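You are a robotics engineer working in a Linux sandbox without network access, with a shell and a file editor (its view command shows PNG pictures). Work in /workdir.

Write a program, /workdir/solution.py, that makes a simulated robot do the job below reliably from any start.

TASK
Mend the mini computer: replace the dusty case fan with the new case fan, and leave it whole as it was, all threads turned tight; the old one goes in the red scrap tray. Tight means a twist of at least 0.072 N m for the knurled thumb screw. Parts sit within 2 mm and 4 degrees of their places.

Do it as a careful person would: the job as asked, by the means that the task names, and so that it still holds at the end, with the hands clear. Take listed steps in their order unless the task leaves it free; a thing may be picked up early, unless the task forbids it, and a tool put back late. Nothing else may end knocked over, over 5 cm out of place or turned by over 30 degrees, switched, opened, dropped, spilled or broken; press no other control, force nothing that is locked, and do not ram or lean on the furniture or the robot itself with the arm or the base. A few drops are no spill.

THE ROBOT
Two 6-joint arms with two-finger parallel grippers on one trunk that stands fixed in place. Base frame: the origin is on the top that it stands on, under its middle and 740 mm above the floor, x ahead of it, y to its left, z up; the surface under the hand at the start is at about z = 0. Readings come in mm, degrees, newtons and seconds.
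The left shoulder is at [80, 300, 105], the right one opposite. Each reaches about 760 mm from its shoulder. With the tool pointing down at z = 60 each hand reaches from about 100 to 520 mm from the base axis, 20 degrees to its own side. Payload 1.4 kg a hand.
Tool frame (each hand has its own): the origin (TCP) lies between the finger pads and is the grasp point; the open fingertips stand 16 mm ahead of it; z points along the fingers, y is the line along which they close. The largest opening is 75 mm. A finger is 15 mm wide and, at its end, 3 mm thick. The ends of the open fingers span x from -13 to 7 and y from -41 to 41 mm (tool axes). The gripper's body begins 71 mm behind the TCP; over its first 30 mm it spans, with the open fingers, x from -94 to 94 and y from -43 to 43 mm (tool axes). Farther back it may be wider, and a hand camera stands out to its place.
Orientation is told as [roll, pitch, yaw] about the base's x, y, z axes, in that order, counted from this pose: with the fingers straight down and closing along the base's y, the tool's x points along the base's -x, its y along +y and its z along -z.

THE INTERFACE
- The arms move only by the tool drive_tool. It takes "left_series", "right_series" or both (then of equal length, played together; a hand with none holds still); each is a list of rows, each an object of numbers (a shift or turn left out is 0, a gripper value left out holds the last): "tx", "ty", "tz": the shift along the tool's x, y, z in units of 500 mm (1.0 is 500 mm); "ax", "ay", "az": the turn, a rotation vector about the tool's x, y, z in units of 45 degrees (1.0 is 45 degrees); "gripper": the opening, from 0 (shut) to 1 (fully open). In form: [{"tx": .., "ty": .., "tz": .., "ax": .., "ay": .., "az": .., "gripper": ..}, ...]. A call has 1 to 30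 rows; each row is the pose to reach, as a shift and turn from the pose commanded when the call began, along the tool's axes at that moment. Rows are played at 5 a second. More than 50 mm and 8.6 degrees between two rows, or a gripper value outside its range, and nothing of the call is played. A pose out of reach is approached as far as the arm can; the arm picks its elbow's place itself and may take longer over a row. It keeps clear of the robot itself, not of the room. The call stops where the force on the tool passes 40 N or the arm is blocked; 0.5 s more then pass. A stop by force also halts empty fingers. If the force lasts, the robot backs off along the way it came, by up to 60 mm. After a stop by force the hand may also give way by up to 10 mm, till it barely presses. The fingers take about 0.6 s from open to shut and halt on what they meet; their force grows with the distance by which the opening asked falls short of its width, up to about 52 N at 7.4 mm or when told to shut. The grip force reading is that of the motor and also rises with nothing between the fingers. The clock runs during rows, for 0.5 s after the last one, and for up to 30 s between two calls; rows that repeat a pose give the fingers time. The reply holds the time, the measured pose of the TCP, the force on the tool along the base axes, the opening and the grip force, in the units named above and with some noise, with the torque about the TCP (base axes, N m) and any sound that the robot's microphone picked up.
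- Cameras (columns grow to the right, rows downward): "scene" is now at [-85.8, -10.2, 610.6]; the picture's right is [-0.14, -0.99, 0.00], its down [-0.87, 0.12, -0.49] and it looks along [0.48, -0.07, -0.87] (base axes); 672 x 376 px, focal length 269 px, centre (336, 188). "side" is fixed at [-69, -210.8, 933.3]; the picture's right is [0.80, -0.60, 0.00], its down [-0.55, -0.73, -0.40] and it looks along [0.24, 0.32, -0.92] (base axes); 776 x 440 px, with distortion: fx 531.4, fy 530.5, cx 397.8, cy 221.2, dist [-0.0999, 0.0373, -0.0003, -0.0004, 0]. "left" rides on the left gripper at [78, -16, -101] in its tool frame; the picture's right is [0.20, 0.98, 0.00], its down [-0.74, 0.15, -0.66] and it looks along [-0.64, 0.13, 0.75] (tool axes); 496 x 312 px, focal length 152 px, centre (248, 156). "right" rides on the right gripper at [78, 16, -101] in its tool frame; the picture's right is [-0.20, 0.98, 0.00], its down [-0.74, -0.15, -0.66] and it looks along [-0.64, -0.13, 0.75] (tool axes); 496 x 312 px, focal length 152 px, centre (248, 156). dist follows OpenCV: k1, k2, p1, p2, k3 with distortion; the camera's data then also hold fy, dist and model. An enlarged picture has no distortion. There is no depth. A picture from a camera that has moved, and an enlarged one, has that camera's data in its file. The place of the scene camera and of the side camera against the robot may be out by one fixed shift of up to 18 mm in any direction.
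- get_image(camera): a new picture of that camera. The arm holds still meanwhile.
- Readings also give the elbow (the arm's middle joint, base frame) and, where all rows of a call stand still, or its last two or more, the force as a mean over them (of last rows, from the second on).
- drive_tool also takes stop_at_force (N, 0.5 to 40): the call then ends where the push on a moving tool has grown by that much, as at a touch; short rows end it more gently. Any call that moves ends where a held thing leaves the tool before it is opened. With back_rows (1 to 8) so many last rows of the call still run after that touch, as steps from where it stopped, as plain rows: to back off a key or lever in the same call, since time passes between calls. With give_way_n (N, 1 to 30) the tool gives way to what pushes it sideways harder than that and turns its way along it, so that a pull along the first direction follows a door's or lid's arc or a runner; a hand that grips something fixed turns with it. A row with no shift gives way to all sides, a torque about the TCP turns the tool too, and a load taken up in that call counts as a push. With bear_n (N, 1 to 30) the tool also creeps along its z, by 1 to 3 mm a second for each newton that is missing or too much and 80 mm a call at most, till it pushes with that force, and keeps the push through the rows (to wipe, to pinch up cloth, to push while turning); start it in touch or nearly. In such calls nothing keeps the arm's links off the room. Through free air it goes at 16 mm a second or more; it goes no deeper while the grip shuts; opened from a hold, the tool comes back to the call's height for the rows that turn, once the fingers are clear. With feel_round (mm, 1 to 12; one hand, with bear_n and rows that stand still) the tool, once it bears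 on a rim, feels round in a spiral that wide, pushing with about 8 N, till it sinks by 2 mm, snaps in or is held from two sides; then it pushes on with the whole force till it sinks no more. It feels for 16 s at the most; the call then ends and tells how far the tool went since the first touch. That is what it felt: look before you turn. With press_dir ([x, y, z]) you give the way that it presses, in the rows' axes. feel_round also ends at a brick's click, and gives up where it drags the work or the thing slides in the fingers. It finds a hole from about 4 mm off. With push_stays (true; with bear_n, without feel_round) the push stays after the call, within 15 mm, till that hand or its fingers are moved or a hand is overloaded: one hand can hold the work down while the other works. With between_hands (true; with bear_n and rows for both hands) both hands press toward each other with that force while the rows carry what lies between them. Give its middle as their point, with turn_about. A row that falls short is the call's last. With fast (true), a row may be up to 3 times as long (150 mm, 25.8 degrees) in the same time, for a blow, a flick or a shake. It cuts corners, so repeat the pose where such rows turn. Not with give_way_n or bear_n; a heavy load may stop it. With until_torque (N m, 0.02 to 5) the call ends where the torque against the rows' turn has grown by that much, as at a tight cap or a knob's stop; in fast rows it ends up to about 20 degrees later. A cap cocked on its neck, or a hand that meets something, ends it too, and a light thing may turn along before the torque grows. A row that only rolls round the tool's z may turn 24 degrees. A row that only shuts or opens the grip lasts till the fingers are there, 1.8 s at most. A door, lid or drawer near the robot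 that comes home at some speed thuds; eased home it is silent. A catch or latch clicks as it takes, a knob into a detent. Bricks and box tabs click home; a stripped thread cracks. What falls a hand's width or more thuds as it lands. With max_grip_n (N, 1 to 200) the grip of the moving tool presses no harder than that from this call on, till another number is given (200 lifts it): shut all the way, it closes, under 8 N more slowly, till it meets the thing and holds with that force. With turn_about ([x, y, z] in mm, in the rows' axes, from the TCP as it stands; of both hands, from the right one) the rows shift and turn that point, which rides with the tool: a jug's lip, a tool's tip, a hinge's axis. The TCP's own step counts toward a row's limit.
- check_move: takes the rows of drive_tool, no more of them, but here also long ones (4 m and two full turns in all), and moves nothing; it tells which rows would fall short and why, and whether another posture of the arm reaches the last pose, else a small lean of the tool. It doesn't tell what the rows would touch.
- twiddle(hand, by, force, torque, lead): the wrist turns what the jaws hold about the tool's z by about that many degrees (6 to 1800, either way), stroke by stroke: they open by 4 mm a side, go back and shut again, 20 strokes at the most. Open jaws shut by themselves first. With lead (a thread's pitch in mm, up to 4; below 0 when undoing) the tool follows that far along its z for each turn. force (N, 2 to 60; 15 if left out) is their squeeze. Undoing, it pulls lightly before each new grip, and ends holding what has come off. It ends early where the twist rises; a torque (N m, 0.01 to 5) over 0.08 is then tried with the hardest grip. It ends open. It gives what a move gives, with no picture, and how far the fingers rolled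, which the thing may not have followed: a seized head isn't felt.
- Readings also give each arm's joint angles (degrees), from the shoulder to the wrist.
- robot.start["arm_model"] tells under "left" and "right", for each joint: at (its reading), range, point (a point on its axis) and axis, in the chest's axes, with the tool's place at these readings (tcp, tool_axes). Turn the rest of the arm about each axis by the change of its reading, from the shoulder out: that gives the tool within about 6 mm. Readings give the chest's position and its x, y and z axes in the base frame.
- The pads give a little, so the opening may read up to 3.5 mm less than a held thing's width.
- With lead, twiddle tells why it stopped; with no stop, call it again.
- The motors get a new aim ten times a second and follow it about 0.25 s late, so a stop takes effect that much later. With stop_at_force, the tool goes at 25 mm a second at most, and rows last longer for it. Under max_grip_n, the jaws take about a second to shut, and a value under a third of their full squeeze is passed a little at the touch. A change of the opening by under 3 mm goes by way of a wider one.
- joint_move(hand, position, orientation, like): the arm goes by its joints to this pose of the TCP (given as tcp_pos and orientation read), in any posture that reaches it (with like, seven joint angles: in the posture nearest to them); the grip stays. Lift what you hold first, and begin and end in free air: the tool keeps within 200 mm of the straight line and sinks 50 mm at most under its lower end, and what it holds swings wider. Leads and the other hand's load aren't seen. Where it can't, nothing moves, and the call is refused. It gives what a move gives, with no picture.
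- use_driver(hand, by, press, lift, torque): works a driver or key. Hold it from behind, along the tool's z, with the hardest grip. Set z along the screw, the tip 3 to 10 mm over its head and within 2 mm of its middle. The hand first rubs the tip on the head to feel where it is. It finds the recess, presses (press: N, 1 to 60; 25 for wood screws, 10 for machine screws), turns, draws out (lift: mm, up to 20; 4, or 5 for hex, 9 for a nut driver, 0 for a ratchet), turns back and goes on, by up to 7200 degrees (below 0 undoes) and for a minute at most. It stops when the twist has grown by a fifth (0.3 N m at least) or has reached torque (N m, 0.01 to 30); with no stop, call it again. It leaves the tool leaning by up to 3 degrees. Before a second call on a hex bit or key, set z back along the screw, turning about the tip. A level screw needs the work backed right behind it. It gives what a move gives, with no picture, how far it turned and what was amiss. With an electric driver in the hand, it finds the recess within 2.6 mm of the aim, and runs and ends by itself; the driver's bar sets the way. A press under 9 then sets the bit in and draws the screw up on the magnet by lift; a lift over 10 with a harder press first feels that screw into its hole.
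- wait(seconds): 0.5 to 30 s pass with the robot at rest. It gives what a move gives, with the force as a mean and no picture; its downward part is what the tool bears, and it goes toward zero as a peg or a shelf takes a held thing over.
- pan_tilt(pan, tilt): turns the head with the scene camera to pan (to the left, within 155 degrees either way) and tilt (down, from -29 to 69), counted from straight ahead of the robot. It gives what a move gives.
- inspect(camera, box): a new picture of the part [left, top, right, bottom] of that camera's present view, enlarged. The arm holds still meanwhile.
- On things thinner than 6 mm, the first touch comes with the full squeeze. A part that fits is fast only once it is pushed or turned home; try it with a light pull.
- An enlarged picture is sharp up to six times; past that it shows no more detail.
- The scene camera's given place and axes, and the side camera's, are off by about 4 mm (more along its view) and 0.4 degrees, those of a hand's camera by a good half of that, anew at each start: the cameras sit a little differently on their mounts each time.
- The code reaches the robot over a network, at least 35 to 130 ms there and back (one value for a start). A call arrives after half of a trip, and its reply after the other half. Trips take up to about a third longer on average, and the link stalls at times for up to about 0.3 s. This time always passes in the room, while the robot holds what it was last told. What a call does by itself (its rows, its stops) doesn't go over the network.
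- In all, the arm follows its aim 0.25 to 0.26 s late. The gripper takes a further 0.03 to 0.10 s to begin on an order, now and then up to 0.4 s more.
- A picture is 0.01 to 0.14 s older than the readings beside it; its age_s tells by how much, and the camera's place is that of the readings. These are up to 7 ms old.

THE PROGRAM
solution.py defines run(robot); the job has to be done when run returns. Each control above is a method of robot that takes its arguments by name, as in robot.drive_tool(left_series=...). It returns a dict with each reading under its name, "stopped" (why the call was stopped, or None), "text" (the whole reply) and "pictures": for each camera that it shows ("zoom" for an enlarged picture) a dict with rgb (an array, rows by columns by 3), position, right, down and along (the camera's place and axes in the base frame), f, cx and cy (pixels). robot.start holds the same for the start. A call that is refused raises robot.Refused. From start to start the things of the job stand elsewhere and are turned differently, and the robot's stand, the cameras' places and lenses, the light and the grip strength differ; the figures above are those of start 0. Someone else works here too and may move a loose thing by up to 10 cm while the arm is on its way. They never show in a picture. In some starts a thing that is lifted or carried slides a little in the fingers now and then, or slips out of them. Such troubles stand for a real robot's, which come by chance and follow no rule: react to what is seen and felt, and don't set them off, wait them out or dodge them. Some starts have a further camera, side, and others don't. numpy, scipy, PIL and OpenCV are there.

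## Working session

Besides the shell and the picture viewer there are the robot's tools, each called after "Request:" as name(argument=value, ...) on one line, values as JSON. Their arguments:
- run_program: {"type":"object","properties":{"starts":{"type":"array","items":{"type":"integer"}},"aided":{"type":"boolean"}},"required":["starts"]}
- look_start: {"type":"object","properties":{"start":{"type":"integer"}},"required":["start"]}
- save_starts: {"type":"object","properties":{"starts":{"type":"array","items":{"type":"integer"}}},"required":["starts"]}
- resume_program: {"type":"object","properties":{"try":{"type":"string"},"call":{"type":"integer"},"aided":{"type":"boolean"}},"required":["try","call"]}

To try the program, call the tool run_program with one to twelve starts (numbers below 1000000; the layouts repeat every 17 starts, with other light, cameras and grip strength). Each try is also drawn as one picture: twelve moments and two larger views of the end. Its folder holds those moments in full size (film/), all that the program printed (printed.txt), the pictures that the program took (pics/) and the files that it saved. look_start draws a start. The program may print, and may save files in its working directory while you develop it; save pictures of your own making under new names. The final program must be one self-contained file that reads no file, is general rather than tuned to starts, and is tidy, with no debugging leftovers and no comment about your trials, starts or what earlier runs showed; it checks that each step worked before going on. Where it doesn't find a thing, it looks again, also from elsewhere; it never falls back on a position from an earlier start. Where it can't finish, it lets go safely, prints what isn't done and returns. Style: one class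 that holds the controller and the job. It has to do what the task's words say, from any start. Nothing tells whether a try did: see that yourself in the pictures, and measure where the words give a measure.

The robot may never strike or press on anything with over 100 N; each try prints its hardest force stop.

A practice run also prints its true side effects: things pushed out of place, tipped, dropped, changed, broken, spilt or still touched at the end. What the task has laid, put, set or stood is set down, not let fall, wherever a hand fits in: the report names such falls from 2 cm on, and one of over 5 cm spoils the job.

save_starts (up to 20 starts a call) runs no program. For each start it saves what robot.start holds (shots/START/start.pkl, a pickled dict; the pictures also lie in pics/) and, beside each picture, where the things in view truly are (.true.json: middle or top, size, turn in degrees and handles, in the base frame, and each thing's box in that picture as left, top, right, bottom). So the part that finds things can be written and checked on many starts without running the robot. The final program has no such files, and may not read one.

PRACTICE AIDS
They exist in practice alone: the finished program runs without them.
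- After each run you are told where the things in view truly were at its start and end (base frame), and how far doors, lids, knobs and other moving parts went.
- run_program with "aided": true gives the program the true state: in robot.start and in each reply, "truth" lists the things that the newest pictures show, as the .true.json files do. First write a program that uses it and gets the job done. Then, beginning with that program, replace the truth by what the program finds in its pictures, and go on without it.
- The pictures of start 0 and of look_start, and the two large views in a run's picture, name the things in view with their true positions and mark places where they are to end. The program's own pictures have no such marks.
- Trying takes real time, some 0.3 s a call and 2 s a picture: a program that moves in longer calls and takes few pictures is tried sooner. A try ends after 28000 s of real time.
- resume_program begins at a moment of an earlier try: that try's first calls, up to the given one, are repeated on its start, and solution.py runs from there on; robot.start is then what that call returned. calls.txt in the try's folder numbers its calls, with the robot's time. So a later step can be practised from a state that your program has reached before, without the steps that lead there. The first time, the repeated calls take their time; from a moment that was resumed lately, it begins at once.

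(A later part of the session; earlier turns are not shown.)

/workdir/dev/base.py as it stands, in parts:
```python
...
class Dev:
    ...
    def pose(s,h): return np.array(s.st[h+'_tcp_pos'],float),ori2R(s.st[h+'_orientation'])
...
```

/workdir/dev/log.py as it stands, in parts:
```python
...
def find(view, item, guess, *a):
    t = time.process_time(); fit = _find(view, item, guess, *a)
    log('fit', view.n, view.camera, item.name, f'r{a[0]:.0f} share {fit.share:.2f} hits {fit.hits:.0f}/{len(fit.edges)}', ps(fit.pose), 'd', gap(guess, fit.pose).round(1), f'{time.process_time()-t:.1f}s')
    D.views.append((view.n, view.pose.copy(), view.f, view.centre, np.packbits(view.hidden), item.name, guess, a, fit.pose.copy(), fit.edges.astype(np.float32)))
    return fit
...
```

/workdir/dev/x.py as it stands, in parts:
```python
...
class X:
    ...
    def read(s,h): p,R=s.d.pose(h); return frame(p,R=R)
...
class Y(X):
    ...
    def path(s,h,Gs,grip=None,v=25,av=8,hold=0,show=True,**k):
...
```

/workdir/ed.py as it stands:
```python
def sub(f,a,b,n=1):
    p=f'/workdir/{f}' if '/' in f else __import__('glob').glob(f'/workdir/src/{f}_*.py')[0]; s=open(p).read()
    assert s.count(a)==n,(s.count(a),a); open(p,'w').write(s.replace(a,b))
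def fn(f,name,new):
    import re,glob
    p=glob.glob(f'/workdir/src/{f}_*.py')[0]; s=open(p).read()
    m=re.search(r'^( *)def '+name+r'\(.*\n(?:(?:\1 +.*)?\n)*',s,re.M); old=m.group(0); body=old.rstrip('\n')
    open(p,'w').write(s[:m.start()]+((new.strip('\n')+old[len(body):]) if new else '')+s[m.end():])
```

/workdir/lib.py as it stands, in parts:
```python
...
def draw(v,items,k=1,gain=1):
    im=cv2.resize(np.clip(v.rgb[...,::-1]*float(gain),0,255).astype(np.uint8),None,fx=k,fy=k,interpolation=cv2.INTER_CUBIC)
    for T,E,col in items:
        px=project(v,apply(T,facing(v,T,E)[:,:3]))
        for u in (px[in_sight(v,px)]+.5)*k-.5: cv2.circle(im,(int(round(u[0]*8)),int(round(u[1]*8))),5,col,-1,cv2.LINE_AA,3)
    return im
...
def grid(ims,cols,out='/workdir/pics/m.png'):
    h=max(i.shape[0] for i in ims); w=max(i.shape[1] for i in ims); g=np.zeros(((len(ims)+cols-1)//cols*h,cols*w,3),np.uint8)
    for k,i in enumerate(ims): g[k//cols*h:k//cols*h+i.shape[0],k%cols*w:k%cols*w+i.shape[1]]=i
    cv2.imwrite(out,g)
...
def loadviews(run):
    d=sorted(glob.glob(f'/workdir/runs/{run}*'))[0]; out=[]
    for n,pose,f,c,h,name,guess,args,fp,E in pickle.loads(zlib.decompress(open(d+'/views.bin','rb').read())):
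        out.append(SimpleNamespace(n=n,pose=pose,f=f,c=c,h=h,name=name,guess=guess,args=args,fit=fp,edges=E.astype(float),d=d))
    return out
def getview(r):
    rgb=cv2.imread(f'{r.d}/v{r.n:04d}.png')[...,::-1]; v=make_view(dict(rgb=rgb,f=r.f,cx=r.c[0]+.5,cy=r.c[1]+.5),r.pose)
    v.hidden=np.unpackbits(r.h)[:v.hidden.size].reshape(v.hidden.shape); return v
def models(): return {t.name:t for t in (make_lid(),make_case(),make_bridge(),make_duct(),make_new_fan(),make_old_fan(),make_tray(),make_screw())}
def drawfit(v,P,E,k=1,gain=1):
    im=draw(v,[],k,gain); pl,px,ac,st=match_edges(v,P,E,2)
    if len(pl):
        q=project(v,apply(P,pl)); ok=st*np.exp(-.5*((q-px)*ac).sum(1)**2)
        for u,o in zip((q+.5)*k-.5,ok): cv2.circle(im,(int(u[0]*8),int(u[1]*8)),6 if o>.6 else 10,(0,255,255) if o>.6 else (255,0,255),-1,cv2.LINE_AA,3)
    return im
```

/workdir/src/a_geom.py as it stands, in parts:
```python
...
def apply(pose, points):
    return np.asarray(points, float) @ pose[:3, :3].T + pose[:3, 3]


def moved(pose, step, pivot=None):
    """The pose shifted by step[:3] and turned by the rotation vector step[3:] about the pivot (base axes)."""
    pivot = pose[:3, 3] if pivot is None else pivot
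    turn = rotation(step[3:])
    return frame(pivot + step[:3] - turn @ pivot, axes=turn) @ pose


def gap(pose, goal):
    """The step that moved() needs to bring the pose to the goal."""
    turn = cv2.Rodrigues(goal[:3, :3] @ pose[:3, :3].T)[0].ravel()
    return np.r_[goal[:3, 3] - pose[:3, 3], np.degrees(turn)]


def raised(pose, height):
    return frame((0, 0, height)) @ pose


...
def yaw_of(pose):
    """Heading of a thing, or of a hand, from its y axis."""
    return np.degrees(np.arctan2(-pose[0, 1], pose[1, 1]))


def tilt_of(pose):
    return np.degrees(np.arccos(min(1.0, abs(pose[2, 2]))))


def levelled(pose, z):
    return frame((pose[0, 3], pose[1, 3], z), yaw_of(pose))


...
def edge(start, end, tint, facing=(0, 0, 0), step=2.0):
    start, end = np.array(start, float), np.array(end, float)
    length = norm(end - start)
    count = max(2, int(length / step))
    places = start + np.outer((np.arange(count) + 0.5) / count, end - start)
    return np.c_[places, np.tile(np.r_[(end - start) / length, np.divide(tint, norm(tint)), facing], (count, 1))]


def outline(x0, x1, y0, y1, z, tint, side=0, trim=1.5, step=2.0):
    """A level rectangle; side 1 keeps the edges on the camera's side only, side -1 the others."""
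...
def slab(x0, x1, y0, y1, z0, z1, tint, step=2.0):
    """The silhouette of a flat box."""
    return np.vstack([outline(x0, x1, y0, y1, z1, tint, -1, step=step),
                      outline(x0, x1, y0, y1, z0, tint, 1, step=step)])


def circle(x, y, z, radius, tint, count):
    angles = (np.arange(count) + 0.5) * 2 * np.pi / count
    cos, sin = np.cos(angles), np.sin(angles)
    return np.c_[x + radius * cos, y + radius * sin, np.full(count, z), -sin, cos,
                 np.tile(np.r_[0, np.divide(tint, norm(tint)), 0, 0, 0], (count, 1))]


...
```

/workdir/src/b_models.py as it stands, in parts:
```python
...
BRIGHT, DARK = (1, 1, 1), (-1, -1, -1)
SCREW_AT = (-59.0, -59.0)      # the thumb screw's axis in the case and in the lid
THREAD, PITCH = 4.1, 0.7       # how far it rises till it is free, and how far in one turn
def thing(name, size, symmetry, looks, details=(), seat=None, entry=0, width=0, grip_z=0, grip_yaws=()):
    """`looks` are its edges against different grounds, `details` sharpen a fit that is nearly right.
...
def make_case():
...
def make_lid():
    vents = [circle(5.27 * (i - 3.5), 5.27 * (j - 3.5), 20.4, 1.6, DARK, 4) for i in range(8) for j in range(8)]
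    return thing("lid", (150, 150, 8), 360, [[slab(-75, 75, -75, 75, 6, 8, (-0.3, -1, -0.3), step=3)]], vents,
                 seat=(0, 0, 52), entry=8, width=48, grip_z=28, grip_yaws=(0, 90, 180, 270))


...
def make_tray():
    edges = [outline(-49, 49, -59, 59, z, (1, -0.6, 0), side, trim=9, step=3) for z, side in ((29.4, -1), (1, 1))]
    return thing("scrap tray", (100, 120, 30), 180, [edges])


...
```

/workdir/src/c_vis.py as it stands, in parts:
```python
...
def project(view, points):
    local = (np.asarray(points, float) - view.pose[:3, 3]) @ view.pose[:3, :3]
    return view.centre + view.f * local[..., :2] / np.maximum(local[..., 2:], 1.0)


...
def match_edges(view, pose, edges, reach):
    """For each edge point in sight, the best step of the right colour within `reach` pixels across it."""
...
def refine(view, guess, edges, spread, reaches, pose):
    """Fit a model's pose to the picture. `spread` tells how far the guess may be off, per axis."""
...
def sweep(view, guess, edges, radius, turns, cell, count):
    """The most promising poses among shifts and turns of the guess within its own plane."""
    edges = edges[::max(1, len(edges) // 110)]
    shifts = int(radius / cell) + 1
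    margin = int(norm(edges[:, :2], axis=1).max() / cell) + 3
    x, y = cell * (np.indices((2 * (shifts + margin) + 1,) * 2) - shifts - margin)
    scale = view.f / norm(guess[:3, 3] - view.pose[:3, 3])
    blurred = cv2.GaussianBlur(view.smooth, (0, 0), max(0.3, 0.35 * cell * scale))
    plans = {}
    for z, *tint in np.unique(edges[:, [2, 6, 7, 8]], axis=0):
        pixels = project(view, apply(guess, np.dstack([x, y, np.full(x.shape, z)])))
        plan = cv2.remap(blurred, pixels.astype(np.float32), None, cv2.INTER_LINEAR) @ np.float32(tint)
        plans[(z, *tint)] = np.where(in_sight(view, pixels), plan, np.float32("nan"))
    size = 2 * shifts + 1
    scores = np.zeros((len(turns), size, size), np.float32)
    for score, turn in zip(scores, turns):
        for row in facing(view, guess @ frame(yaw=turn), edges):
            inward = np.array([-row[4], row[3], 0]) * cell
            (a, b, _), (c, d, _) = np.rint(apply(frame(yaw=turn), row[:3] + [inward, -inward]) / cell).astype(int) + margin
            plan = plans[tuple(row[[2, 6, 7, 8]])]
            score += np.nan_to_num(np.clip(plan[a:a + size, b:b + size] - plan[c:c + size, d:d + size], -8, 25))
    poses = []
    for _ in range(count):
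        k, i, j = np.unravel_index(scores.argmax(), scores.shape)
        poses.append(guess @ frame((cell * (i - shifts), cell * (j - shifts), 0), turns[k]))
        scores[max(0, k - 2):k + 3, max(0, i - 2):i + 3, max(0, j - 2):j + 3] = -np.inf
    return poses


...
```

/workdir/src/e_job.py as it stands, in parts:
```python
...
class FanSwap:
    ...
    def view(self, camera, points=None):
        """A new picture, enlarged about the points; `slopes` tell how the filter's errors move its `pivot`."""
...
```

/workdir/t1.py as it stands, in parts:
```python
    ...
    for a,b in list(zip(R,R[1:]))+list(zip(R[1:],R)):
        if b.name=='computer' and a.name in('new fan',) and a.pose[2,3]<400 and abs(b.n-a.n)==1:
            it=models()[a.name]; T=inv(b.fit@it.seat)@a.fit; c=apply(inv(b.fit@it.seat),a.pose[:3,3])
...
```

View /workdir/pics/m.png

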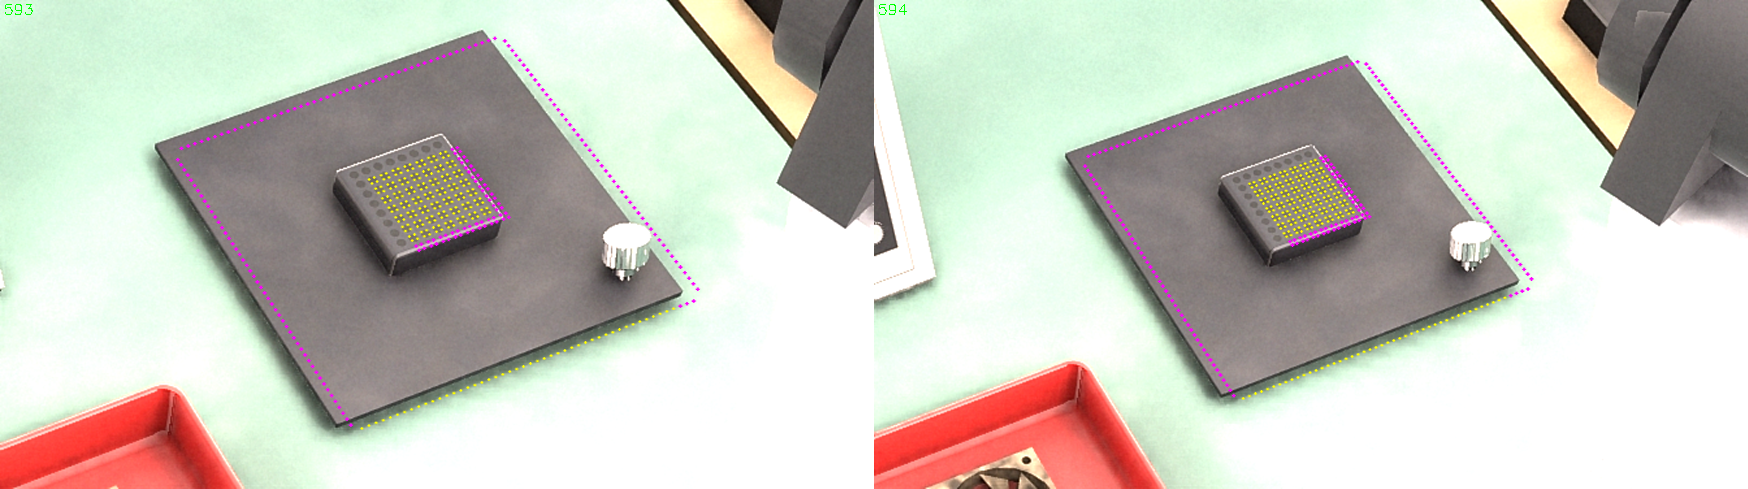

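```bash
cd /workdir && cat > t3.py <<'E'
from lib import *
R=loadviews('021_start6'); r=[r for r in R if r.n==593][0]; v=getview(r); lid=make_lid()
radius,turn,height,tilt=r.args; guess=r.guess; edges=lid.looks[0]
spread=(radius,radius,height,tilt,tilt,turn+.1); cell=1.5
turns=np.linspace(-turn,turn,5); wide=10
ims=[]
starts=[guess]+[p for z in (0,-1.5*height,1.5*height) for p in sweep(v,raised(guess,z),edges,radius,turns,cell,1)]
for s in starts:
    f=refine(v,guess,edges,spread,(wide,6,3,2),s); g=refine(v,guess,np.vstack([edges]+lid.details),spread,(3,2,2),f.pose)
    print(s[:3,3],f.hits,f.pose[:3,3],tilt_of(f.pose),g.hits,g.pose[:3,3])
    ims.append(drawfit(v,f.pose,g.edges,1.3,1.5))
grid(ims[:2],2)
E
python3 t3.py
```

```text
[ 323.02 -406.63   -2.02] 94.2823275520191 [ 325.53 -403.05   -2.8 ] 0.8869286910101893 305.84978653694026 [ 326.79 -404.78   -4.86]
[ 324.52 -400.63   -2.2 ] 119.90009380783546 [ 320.05 -396.17    4.47] 2.9652408031663167 156.86225906549765 [ 319.67 -395.35    5.59]
[ 326.02 -405.13   -7.75] 119.89539557071029 [ 320.05 -396.18    4.44] 2.9746867408377247 157.35234506149385 [ 319.71 -395.38    5.51]
[ 324.52 -397.63    3.35] 170.62897381775858 [ 321.04 -392.68   10.12] 1.7089314680108847 199.98601436184177 [ 320.77 -392.35   10.58]
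```

View /workdir/pics/m.png

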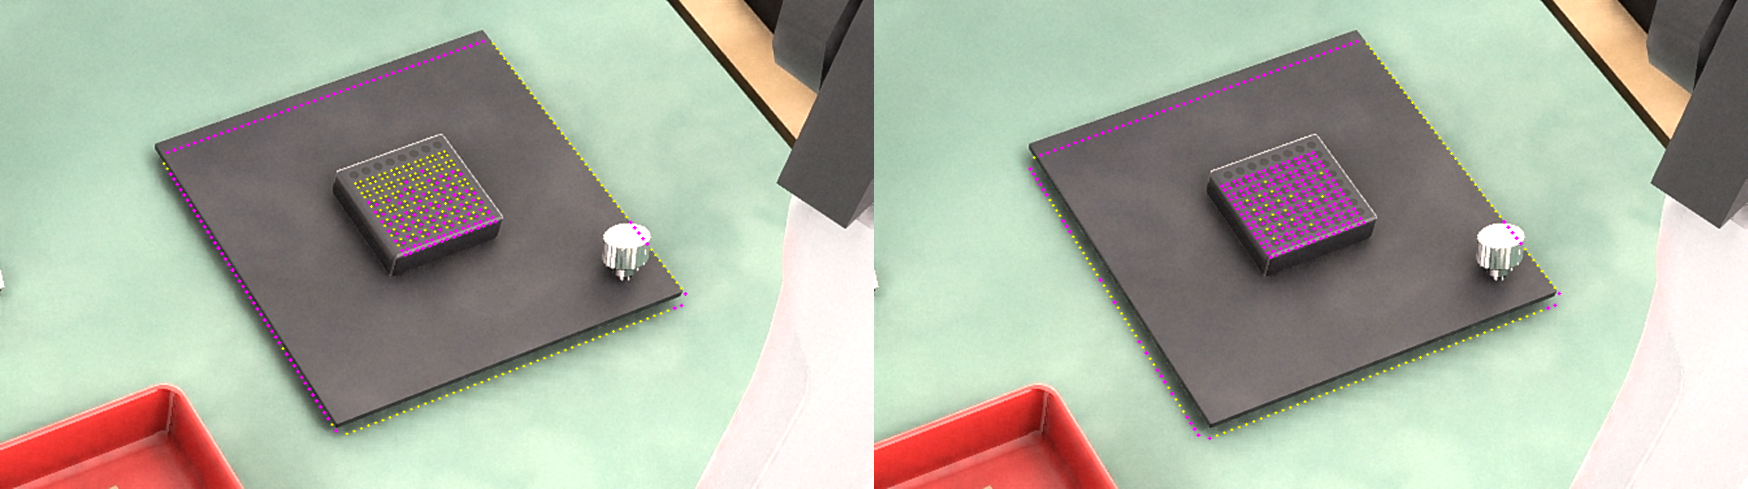

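```bash
cd /workdir && cat > reg.py <<'E'
from lib import *
import collections,time
# regression: perturbed guesses on recorded views
M=models(); rng=np.random.default_rng(1); groups=collections.defaultdict(list)
only=os.environ.get('ONLY','')
for run in sorted(glob.glob('runs/02[0-9]_*')):
    if not os.path.exists(run+'/views.bin'): continue
    last=None
    for r in loadviews(run[5:]+'/'):
        if r.args[0]>100 or r.name=='thumb screw' or only not in r.name: continue
        if last is not None and last.name==r.name and norm(gap(last.pose,r.pose))<8: continue
        last=r; groups[r.name,'sc' if r.pose[2,3]>500 else 'h','low' if r.fit[2,3]<12 and r.name not in('computer','scrap tray') else ''].append(r)
N=int(os.environ.get('N',14))
for k,rs in sorted(groups.items()):
    rng=np.random.default_rng(1); rs=[rs[i] for i in rng.permutation(len(rs))[:N]]; bad=[]; sh=[]; tl=[]
    for r in rs:
        v=getview(r); it=M[r.name]; ref=find(v,it,r.fit,6,2,2.5,1.2)
        for L in (1,3):
            d=rng.uniform(-1,1,6)*L*np.array([4,4,2.5,0.7,0.7,1.5]); f=find(v,it,moved(ref.pose,d),*L*np.array([6,2,2.5,1.2]))
            sh.append(f.share); tl.append(tilt_of(f.pose))
            if f.share<ref.share-0.1: bad.append(f'{os.path.basename(r.d.rstrip("/"))[2:]}:{r.n}L{L}({f.share:.2f}/{ref.share:.2f})')
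    print(k,len(rs),'share',np.percentile(sh,[0,10,50]),'tilt',np.percentile(tl,[50,90]),' '.join(bad).replace('_start','s'),flush=True)
E
sed -i "s#d=sorted(glob.glob(f'/workdir/runs/{run}\*'))\[0\]; out=\[\]#d=f'/workdir/runs/{run}'; d=d if os.path.isdir(d) else sorted(glob.glob(d+'*'))[0]; out=[]#" lib.py
time python3 reg.py
```

```text
('air duct', 'h', '') 14 share [0.44 0.49 0.93] tilt [0.47 1.19] 
('air duct', 'h', 'low') 14 share [0.73 0.73 0.96] tilt [0.72 0.96] 
('air duct', 'sc', '') 13 share [0.08 0.65 0.95] tilt [0.24 2.23] 
('air duct', 'sc', 'low') 10 share [0.71 0.71 0.93] tilt [0.63 1.09] 
('computer', 'h', '') 14 share [0.29 0.61 0.89] tilt [0.53 5.33] 1s1:822L3(0.64/0.85)
('computer', 'sc', '') 14 share [0.35 0.87 0.95] tilt [0.2  0.29] 
('drive bridge', 'h', '') 14 share [0.76 0.78 0.85] tilt [4.26 5.68] 
('drive bridge', 'h', 'low') 14 share [0.49 0.76 0.87] tilt [3.76 4.81] 
('drive bridge', 'sc', '') 14 share [0.68 0.7  0.72] tilt [4.83 4.96] 
('drive bridge', 'sc', 'low') 6 share [0.54 0.67 0.86] tilt [3.43 4.43] 
('dusty fan', 'h', '') 14 share [0.67 0.71 0.81] tilt [0.33 1.04] 
('dusty fan', 'h', 'low') 10 share [0.92 0.94 0.96] tilt [0.53 0.77] 
('dusty fan', 'sc', '') 10 share [0.84 0.89 0.91] tilt [0.21 0.38] 
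('dusty fan', 'sc', 'low') 12 share [0.85 0.86 0.88] tilt [0.25 1.09] 
('lid', 'h', '') 14 share [0.54 0.77 0.96] tilt [0.31 1.17] 1s6:28L3(0.67/0.90)
('lid', 'h', 'low') 14 share [0.28 0.3  0.95] tilt [1.05 4.38] 
('lid', 'sc', '') 14 share [0.93 0.97 0.98] tilt [0.09 0.43] 
('lid', 'sc', 'low') 8 share [0.44 0.45 0.63] tilt [1.41 1.59] 0s7:565L3(0.49/0.96) 0s7:405L1(0.69/0.97) 0s7:405L3(0.47/0.97) 0s7:435L3(0.48/0.97) 0s7:533L3(0.48/0.67) 1s6:593L3(0.44/0.88) 0s7:501L3(0.46/0.96) 1s6:643L1(0.45/0.88) 1s6:643L3(0.62/0.88)
('new fan', 'h', '') 14 share [0.73 0.82 0.93] tilt [0.6  1.36] 
('new fan', 'h', 'low') 14 share [0.88 0.89 0.92] tilt [1.31 1.91] 
('new fan', 'sc', '') 1 share [0.49 0.54 0.74] tilt [3.48 5.91] 
('new fan', 'sc', 'low') 14 share [0.97 0.97 0.98] tilt [0.29 0.85] 
('scrap tray', 'h', '') 10 share [0.99 0.99 1.  ] tilt [0.59 0.85] 
('scrap tray', 'sc', '') 14 share [0.87 0.92 0.99] tilt [1.32 2.41] 
real	4m58.505s
user	4m11.842s
sys	0m0.467s
```

```bash
cd /workdir && cat > t3.py <<'E'
from lib import *
ims=[]
for run in ('021_start6','021_start8'):
  R=[r for r in loadviews(run) if r.name=='drive bridge' and r.args[0]<15]
  sc=[r for r in R if r.pose[2,3]>500]; h=[r for r in R if r.pose[2,3]<500]
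  for r in (sc[0],sc[1],h[0]):
    ims.append(draw(getview(r),[],1.0 if r.pose[2,3]>500 else 1.3,1.2))
grid(ims,3)
E
python3 t3.py
```

```text
(no output)
```

View /workdir/pics/m.png

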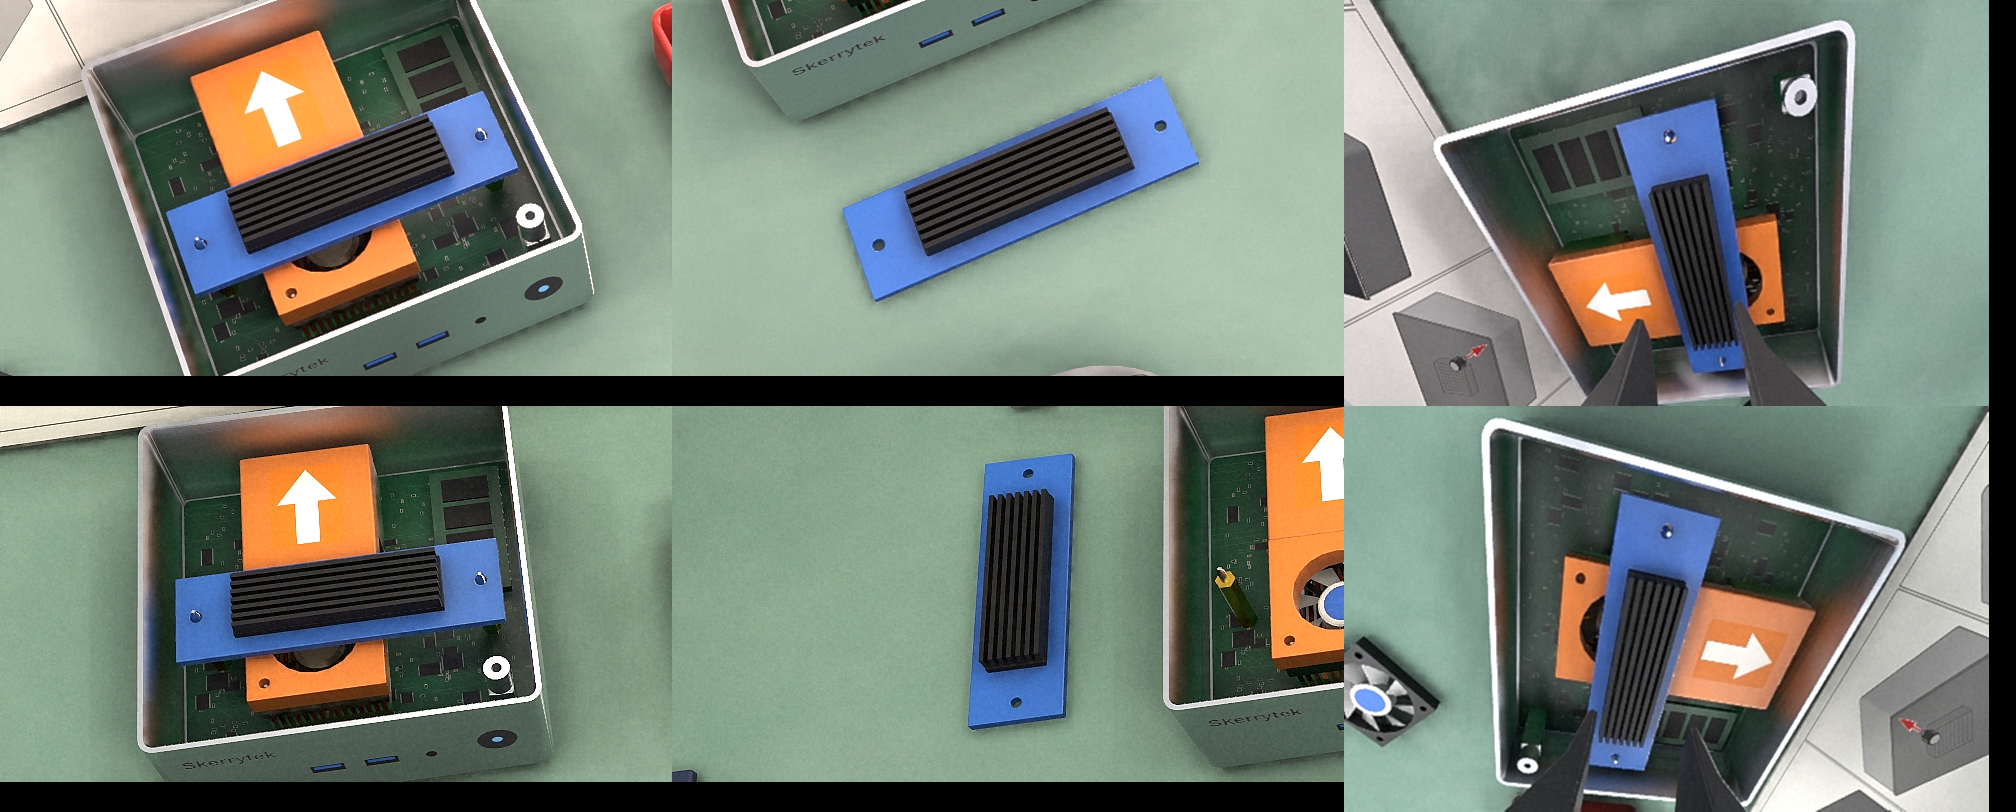

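```bash
cd /workdir && cat > t3.py <<'E'
from lib import *
ims=[]; case=make_case(); data=[]
def br(p):
    px,py,pz,bx,by,bz,tx,ty,tz=p
    return np.vstack([outline(-bx,bx,-by,by,bz,(0,0,-1),1,step=3),outline(-tx,tx,-ty,ty,tz,(0,0,-1),-1,step=3),slab(-px,px,-py,py,pz,3.4,(-0.5,-0.5,1),step=3)])
for run in ('021_start6','021_start8'):
  R=[r for r in loadviews(run) if r.name=='drive bridge' and r.args[0]<15]
  sc=[r for r in R if r.pose[2,3]>500]; h=[r for r in R if r.pose[2,3]<500]
  for r in (sc[0],h[1]):
    v=getview(r); E=br((19.1,64.1,0.4,11.5,40,3.4,11.5,40,12))
    f=refine(v,levelled(r.fit,r.fit[2,3]),E,(3,3,3,.01,.01,2),(4,3,2,2),r.fit)
    im=drawfit(v,f.pose,E,2.6,1.4); c=project(v,f.pose[:3,3])*2.6
    ims.append(cv2.getRectSubPix(im,(980,620),tuple(map(float,c))))
grid(ims,2)
E
python3 t3.py
```

```text
(no output)
```

View /workdir/pics/m.png

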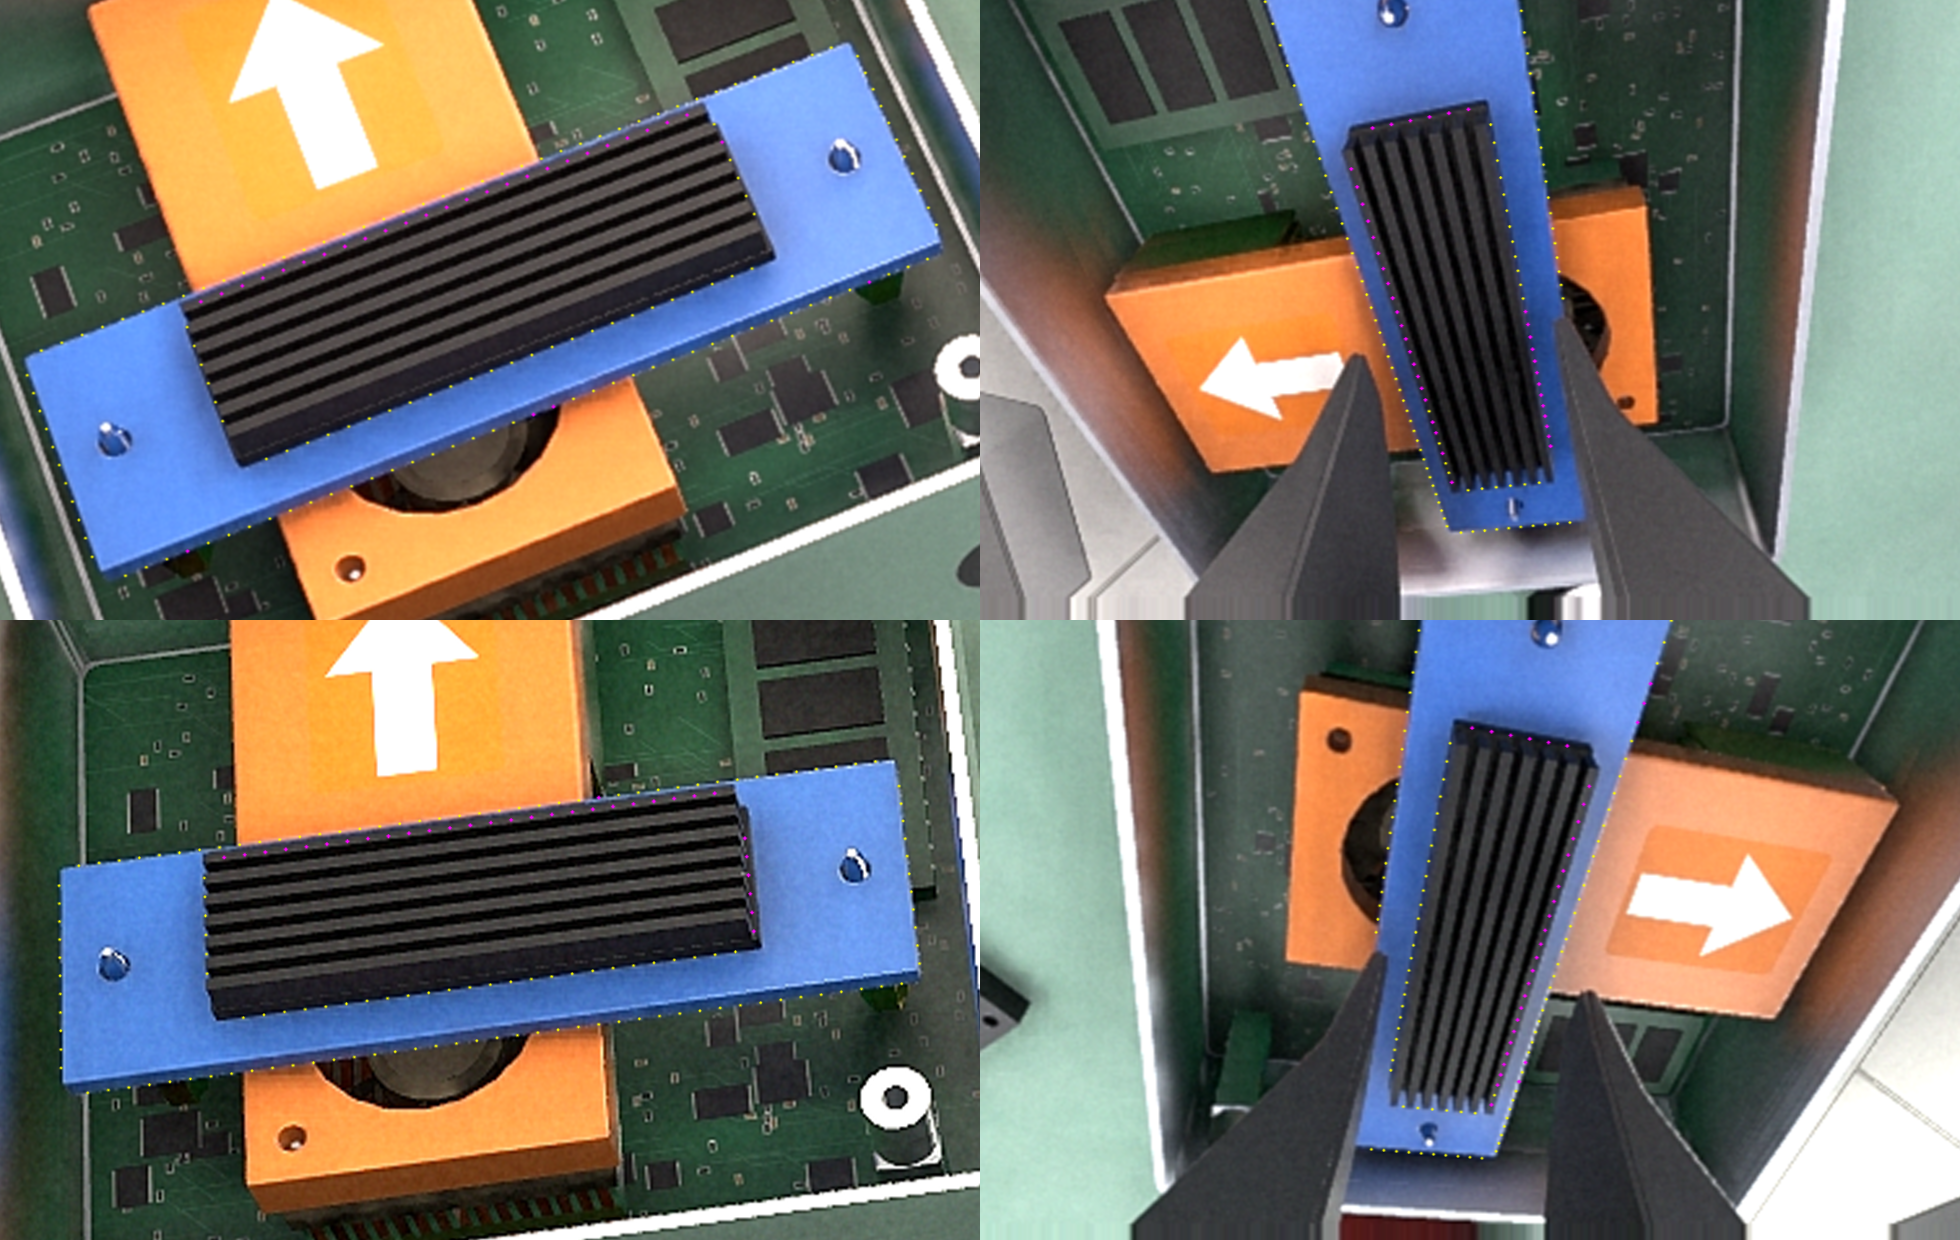

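```bash
cd /workdir && cat > t3.py <<'E'
from lib import *
import itertools
plate=slab(-19.1,19.1,-64.1,64.1,0.4,3.4,(-0.5,-0.5,1),step=3); data=[]
for run in ('021_start6','021_start8','021_start1','021_start4','020_start7'):
  R=[r for r in loadviews(run+'/') if r.name=='drive bridge' and r.args[0]<15]
  sc=[r for r in R if r.pose[2,3]>500]; h=[r for r in R if r.pose[2,3]<500]
  for r in sc[:2]+h[:8:2]:
    v=getview(r); f=refine(v,levelled(r.fit,r.fit[2,3]),plate,(3,3,3,.3,.3,2),(5,4,3,2,2),levelled(r.fit,r.fit[2,3]))
    if f.share>.75: data.append((v,f.pose))
print(len(data))
def sc(E):
    t=0;n=0
    for v,P in data:
        pl,px,ac,st=match_edges(v,P,E,3); q=project(v,apply(P,pl)); t+=(st*np.exp(-.5*((q-px)*ac).sum(1)**2)).sum(); n+=len(pl)
    return t/n
for side,zs in ((1,(3,3.4,4,4.5,5)),(-1,(12,12.5,13,13.4,14))):
    res=[(sc(outline(-x,x,-y,y,z,(0,0,-1),side,step=3)),x,y,z) for x in (11.5,11.75,12,12.25) for y in (40,40.5,41,41.5) for z in zs]
    print(np.array(sorted(res)[::-1][:5]))
E
python3 t3.py
```

```text
30
[[ 0.89 11.5  41.    3.4 ]
 [ 0.88 11.5  40.5   3.  ]
 [ 0.88 11.5  41.    3.  ]
 [ 0.88 11.75 41.    4.  ]
 [ 0.87 11.5  40.5   3.4 ]]
[[ 0.4  11.5  40.   13.4 ]
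 [ 0.39 11.5  40.   13.  ]
 [ 0.39 11.5  40.5  12.  ]
 [ 0.38 11.5  40.   12.  ]
 [ 0.38 11.75 40.   12.5 ]]
```

```bash
cd /workdir && cat >> t3.py <<'E'
for v,P in data:
    out=[]
    for sx in (-1,1):
        E=edge((sx*11.5,-38*sx,13.4),(sx*11.5,38*sx,13.4),(0,0,-1),(-sx,0,0),3)
        pl,px,ac,st=match_edges(v,P,E,8)
        if len(pl):
            q=project(v,apply(P,pl)); q2=project(v,apply(P,pl+(1,0,0))); out.append(sx*11.5+np.median(((px-q)*ac).sum(1)/((q2-q)*ac).sum(1)))
        else: out.append(np.nan)
    print(np.array(out),apply(inv(P),v.pose[:3,3]).round(),round(yaw_of(P)),round(P[2,3]))
E
sed -i 's/^for side,zs in .*/for side,zs in ():/' t3.py; python3 t3.py
```

```text
30
[ nan 9.81] [-341.   -9.  556.] 1 43
[  nan 11.73] [-227.  -15.  598.] 0 -2
[  nan 10.33] [-29. -75. 159.] 0 45
[  nan 10.12] [-22. -78. 132.] 0 44
[nan 9.8] [-21. -76. 121.] 0 30
[  nan 10.26] [-13. -74. 203.] 0 3
[ nan 9.94] [-337.  -94.  546.] 1 42
[  nan 11.85] [-251.  372.  590.] 91 -3
[  nan 10.26] [-30.  77. 167.] 1 42
[  nan 10.19] [-29.  81. 135.] 1 42
[  nan 11.42] [-16.  80. 126.] 90 30
[  nan 10.09] [-12.  78. 212.] 91 -1
[ nan 9.83] [-344.  -50.  570.] -1 43
[ nan 9.81] [-235.  -33.  610.] 0 -1
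[  nan 10.03] [-28.  74. 162.] 0 44
[ nan 9.98] [-26.  79. 130.] -1 43
[  nan 11.14] [-15.  76. 122.] 0 31
[-11.68  10.33] [ -7.  76. 204.] 0 3
[nan 9.9] [-335.  -34.  557.] 0 43
[ nan 9.91] [-231.    0.  599.] 0 -2
[  nan 10.24] [-24.  73. 155.] 1 46
[ nan 11.6] [-13.  75. 133.] 1 45
[  nan 10.16] [-16.  74. 119.] 0 30
[-11.52  10.54] [ -7.  77. 201.] 0 3
[ nan 9.93] [-334. -131.  573.] 4 43
[ nan 9.83] [-214. -114.  616.] 0 -2
[  nan 10.56] [-27.  76. 160.] 4 44
[  nan 11.61] [-15.  77. 119.] 3 85
[  nan 10.62] [-18.  75. 176.] 0 2
[  nan 11.42] [-14.  77. 134.] 0 2
```

```bash
cd /workdir && python3 - <<'E'
s=open('t3.py').read().split('for v,P in data:\n    out')[0].replace('for side,zs in ():','for side,zs in ((1,(3,3.4,4,4.5,5)),(-1,(12,12.5,13,13.4,14))):').replace('(0,0,-1)','(0.5,0.5,-1)')
open('t3.py','w').write(s)
E
python3 t3.py
```

```text
30
[[ 0.87 11.5  40.5   4.  ]
 [ 0.84 11.5  41.    4.  ]
 [ 0.83 11.5  40.5   3.4 ]
 [ 0.82 11.5  41.    4.5 ]
 [ 0.81 11.75 41.    4.5 ]]
[[ 0.75 12.   40.   12.  ]
 [ 0.74 12.   40.5  12.  ]
 [ 0.74 11.75 40.   12.5 ]
 [ 0.73 11.75 40.5  12.5 ]
 [ 0.72 11.75 40.   13.  ]]
```

```bash
cd /workdir && for T in "0.5, 0.5, -1" "0.6, 0, -1"; do for Z in 12.6 13.2; do python3 - <<E
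from ed import *
fn('b','make_bridge','''
def make_bridge():
    cooler = [outline(-11.5, 11.5, -40.7, 40.7, 3.6, ($T), 1, step=3),
              outline(-11.7, 11.7, -40, 40, $Z, ($T), -1, step=3)]
    looks = [cooler + [slab(-19.1, 19.1, -64.1, 64.1, 0.4, 3.4, (-0.5, -0.5, 1), step=3)]]
    holes = [circle(0, y, 3.4, 2.3, (0.3, 0, -1), 10) for y in (-56, 56)]
    return thing("drive bridge", (38, 128, 13.5), 180, looks, holes,
                 seat=(-12, 0, 42.5), entry=8, width=24, grip_z=22.5, grip_yaws=(90, 270))
''')
E
echo $T $Z; ONLY=bridge N=10 python3 reg.py; done; done
```

```text
0.5, 0.5, -1 12.6
('drive bridge', 'h', '') 10 share [0.81 0.83 0.88] tilt [1.01 4.99] 
('drive bridge', 'h', 'low') 10 share [0.3  0.87 0.93] tilt [1.39 1.76] 
('drive bridge', 'sc', '') 10 share [0.84 0.85 0.87] tilt [0.74 1.03] 
('drive bridge', 'sc', 'low') 6 share [0.44 0.66 0.93] tilt [1.82 2.11] 
0.5, 0.5, -1 13.2
('drive bridge', 'h', '') 10 share [0.81 0.83 0.88] tilt [0.92 4.62] 
('drive bridge', 'h', 'low') 10 share [0.31 0.88 0.93] tilt [1.04 1.43] 
('drive bridge', 'sc', '') 10 share [0.78 0.78 0.82] tilt [0.81 1.34] 
('drive bridge', 'sc', 'low') 6 share [0.45 0.66 0.94] tilt [1.31 1.56] 
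0.6, 0, -1 12.6
('drive bridge', 'h', '') 10 share [0.77 0.8  0.85] tilt [1.36 4.65] 
('drive bridge', 'h', 'low') 10 share [0.33 0.8  0.92] tilt [1.33 1.87] 
('drive bridge', 'sc', '') 10 share [0.8  0.8  0.82] tilt [0.67 1.21] 
('drive bridge', 'sc', 'low') 6 share [0.44 0.64 0.88] tilt [2.02 2.23] 
0.6, 0, -1 13.2
('drive bridge', 'h', '') 10 share [0.79 0.8  0.84] tilt [1.69 5.34] 
('drive bridge', 'h', 'low') 10 share [0.32 0.81 0.92] tilt [1.04 1.69] 
('drive bridge', 'sc', '') 10 share [0.79 0.79 0.8 ] tilt [0.79 1.47] 
('drive bridge', 'sc', 'low') 6 share [0.45 0.64 0.91] tilt [1.42 1.6 ] 
```

```bash
cd /workdir && python3 - <<'E'
from ed import *
fn('b','make_bridge','''
def make_bridge():
    edges = [outline(-11.5, 11.5, -40.7, 40.7, 3.6, (1, 1, -2), 1, step=3),
             outline(-11.7, 11.7, -40, 40, 13, (1, 1, -2), -1, step=3),
             slab(-19.1, 19.1, -64.1, 64.1, 0.4, 3.4, (-1, -1, 2), step=3)]
    holes = [circle(0, y, 3.4, 2.3, (0.3, 0, -1), 10) for y in (-56, 56)]
    return thing("drive bridge", (38, 128, 13.5), 180, [edges], holes,
                 seat=(-12, 0, 42.5), entry=8, width=24, grip_z=22.5, grip_yaws=(90, 270))
''')
sub('./reg.py',"        for L in (1,3):","        if ref.share<0.65: bad.append(f'LOW{os.path.basename(r.d.rstrip(chr(47)))[1:]}:{r.n}({ref.share:.2f})')\n        for L in (1,3):")
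sub('c','''    blurred = cv2.GaussianBlur(view.smooth, (0, 0), max(0.3, 0.35 * cell * scale))
''','''    blurred = cv2.GaussianBlur(view.smooth, (0, 0), max(0.3, 0.35 * cell * scale))
    blurred -= cv2.GaussianBlur(view.smooth, (0, 0), max(2.5, 2 * cell * scale))
''')
sub('c','-8, 25))','-4, 12))')
E
ONLY=bridge N=10 python3 reg.py; ONLY=lid python3 reg.py
```

```text
('drive bridge', 'h', '') 10 share [0.82 0.83 0.88] tilt [0.79 4.75] 
('drive bridge', 'h', 'low') 10 share [0.3  0.88 0.93] tilt [1.17 1.58] LOW21s4:407(0.28)
('drive bridge', 'sc', '') 10 share [0.8  0.8  0.84] tilt [0.79 1.29] 
('drive bridge', 'sc', 'low') 6 share [0.45 0.66 0.94] tilt [1.48 1.64] LOW21s4:415(0.44)
('lid', 'h', '') 14 share [0.83 0.83 0.93] tilt [0.45 2.46] 
('lid', 'h', 'low') 14 share [0.31 0.93 0.95] tilt [1.26 2.48] LOW21s6:606(0.31)
('lid', 'sc', '') 14 share [0.7  0.94 0.98] tilt [0.07 0.38] 
('lid', 'sc', 'low') 8 share [0.44 0.45 0.75] tilt [0.2  1.59] 0s7:565L3(0.49/0.96) 0s7:405L3(0.47/0.97) 0s7:435L3(0.48/0.97) 0s7:533L3(0.48/0.96) 1s6:593L3(0.44/0.88) 0s7:501L3(0.46/0.96) 1s6:643L1(0.45/0.88) 1s6:643L3(0.62/0.88)
```

```bash
cd /workdir && cat > t3.py <<'E'
from lib import *
ims=[]
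for run,n in (('020_start7/',565),('021_start6/',643)):
  R=loadviews(run); r=[r for r in R if r.n==n][0]; v=getview(r); lid=make_lid()
  ref=find(v,lid,r.fit,6,2,2.5,1.2); print('ref',ref.pose[:3,3],tilt_of(ref.pose),ref.hits); ims.append(drawfit(v,ref.pose,ref.edges,1.4,1.2))
  radius,turn,height,tilt=18,6,7.5,3.6; guess=moved(ref.pose,np.array([8,-9,3,1,-1,2.])); edges=lid.looks[0]
  spread=(radius,radius,height,tilt,tilt,turn+.1); cell=2.25
  turns=np.linspace(-turn,turn,5); wide=10
  print('outline at ref',refine(v,guess,edges,spread,(2,),ref.pose).hits, refine(v,guess,edges,spread,(10,6,3,2),ref.pose).pose[:3,3])
  starts=[guess]+[p for z in (0,-1.5*height,1.5*height) for p in sweep(v,raised(guess,z),edges,radius,turns,cell,2)]
  for s in starts:
    f=refine(v,guess,edges,spread,(wide,6,3,2),s); g=refine(v,guess,np.vstack([edges]+lid.details),spread,(3,2,2),f.pose)
    print(s[:3,3],round(f.hits),f.pose[:3,3],round(tilt_of(f.pose),1),round(g.hits),g.pose[:3,3])
  ims.append(drawfit(v,f.pose,g.edges,1.4,1.2))
grid(ims,2)
E
python3 t3.py
```

```text
ref [304.06 338.89   1.61] 0.1439755206709189 432.2289887975191
outline at ref 181.6002414645959 [299.28 336.04   6.45]
[312.06 329.89   4.61] 75 [312.69 334.92   5.27] 1.6 105 [314.45 335.41   4.37]
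[300.61 336.29   4.52] 192 [299.28 336.04   6.45] 1.4 219 [298.76 335.56   7.36]
[301.44 309.3    4.12] 109 [307.12 314.3   -5.85] 5.0 113 [304.05 312.5   -1.04]
[307.14 343.24  -6.52] 192 [299.28 336.04   6.45] 1.4 219 [298.76 335.56   7.36]
[308.05 314.01  -6.95] 111 [307.27 314.41  -6.11] 5.0 114 [304.07 312.52  -1.07]
[294.07 329.33  15.55] 192 [299.28 336.04   6.45] 1.4 219 [298.76 335.56   7.36]
[293.58 345.07  15.78] 90 [300.41 348.36   4.76] 1.4 114 [303.24 351.36   0.34]
ref [ 327.26 -400.27    1.7 ] 0.06900006435096818 397.75467328761533
outline at ref 146.97399864611506 [ 320.76 -392.41   10.57]
[ 335.26 -409.27    4.7 ] 5 [ 336.04 -407.54    4.07] 3.5 143 [ 338.85 -411.43    0.64]
[ 323.52 -396.19    4.74] 170 [ 320.76 -392.4    10.57] 1.7 201 [ 320.31 -391.91   11.29]
[ 323.77 -402.93    4.62] 134 [ 322.34 -398.36    5.72] 2.0 166 [ 321.4  -397.31    7.06]
[ 330.43 -400.44   -6.47] 131 [ 331.11 -398.15   -3.79] 1.0 339 [ 327.38 -395.04    1.54]
[ 333.01 -409.35   -6.59] 143 [ 328.04 -401.25    0.48] 0.3 397 [ 327.   -400.04    2.04]
[ 314.28 -389.77   15.95] 169 [ 314.38 -388.5    16.81] 0.2 187 [ 314.38 -388.49   16.8 ]
[ 314.61 -398.76   15.79] 93 [ 322.95 -405.44    4.86] 1.6 115 [ 318.36 -401.23   11.29]
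```

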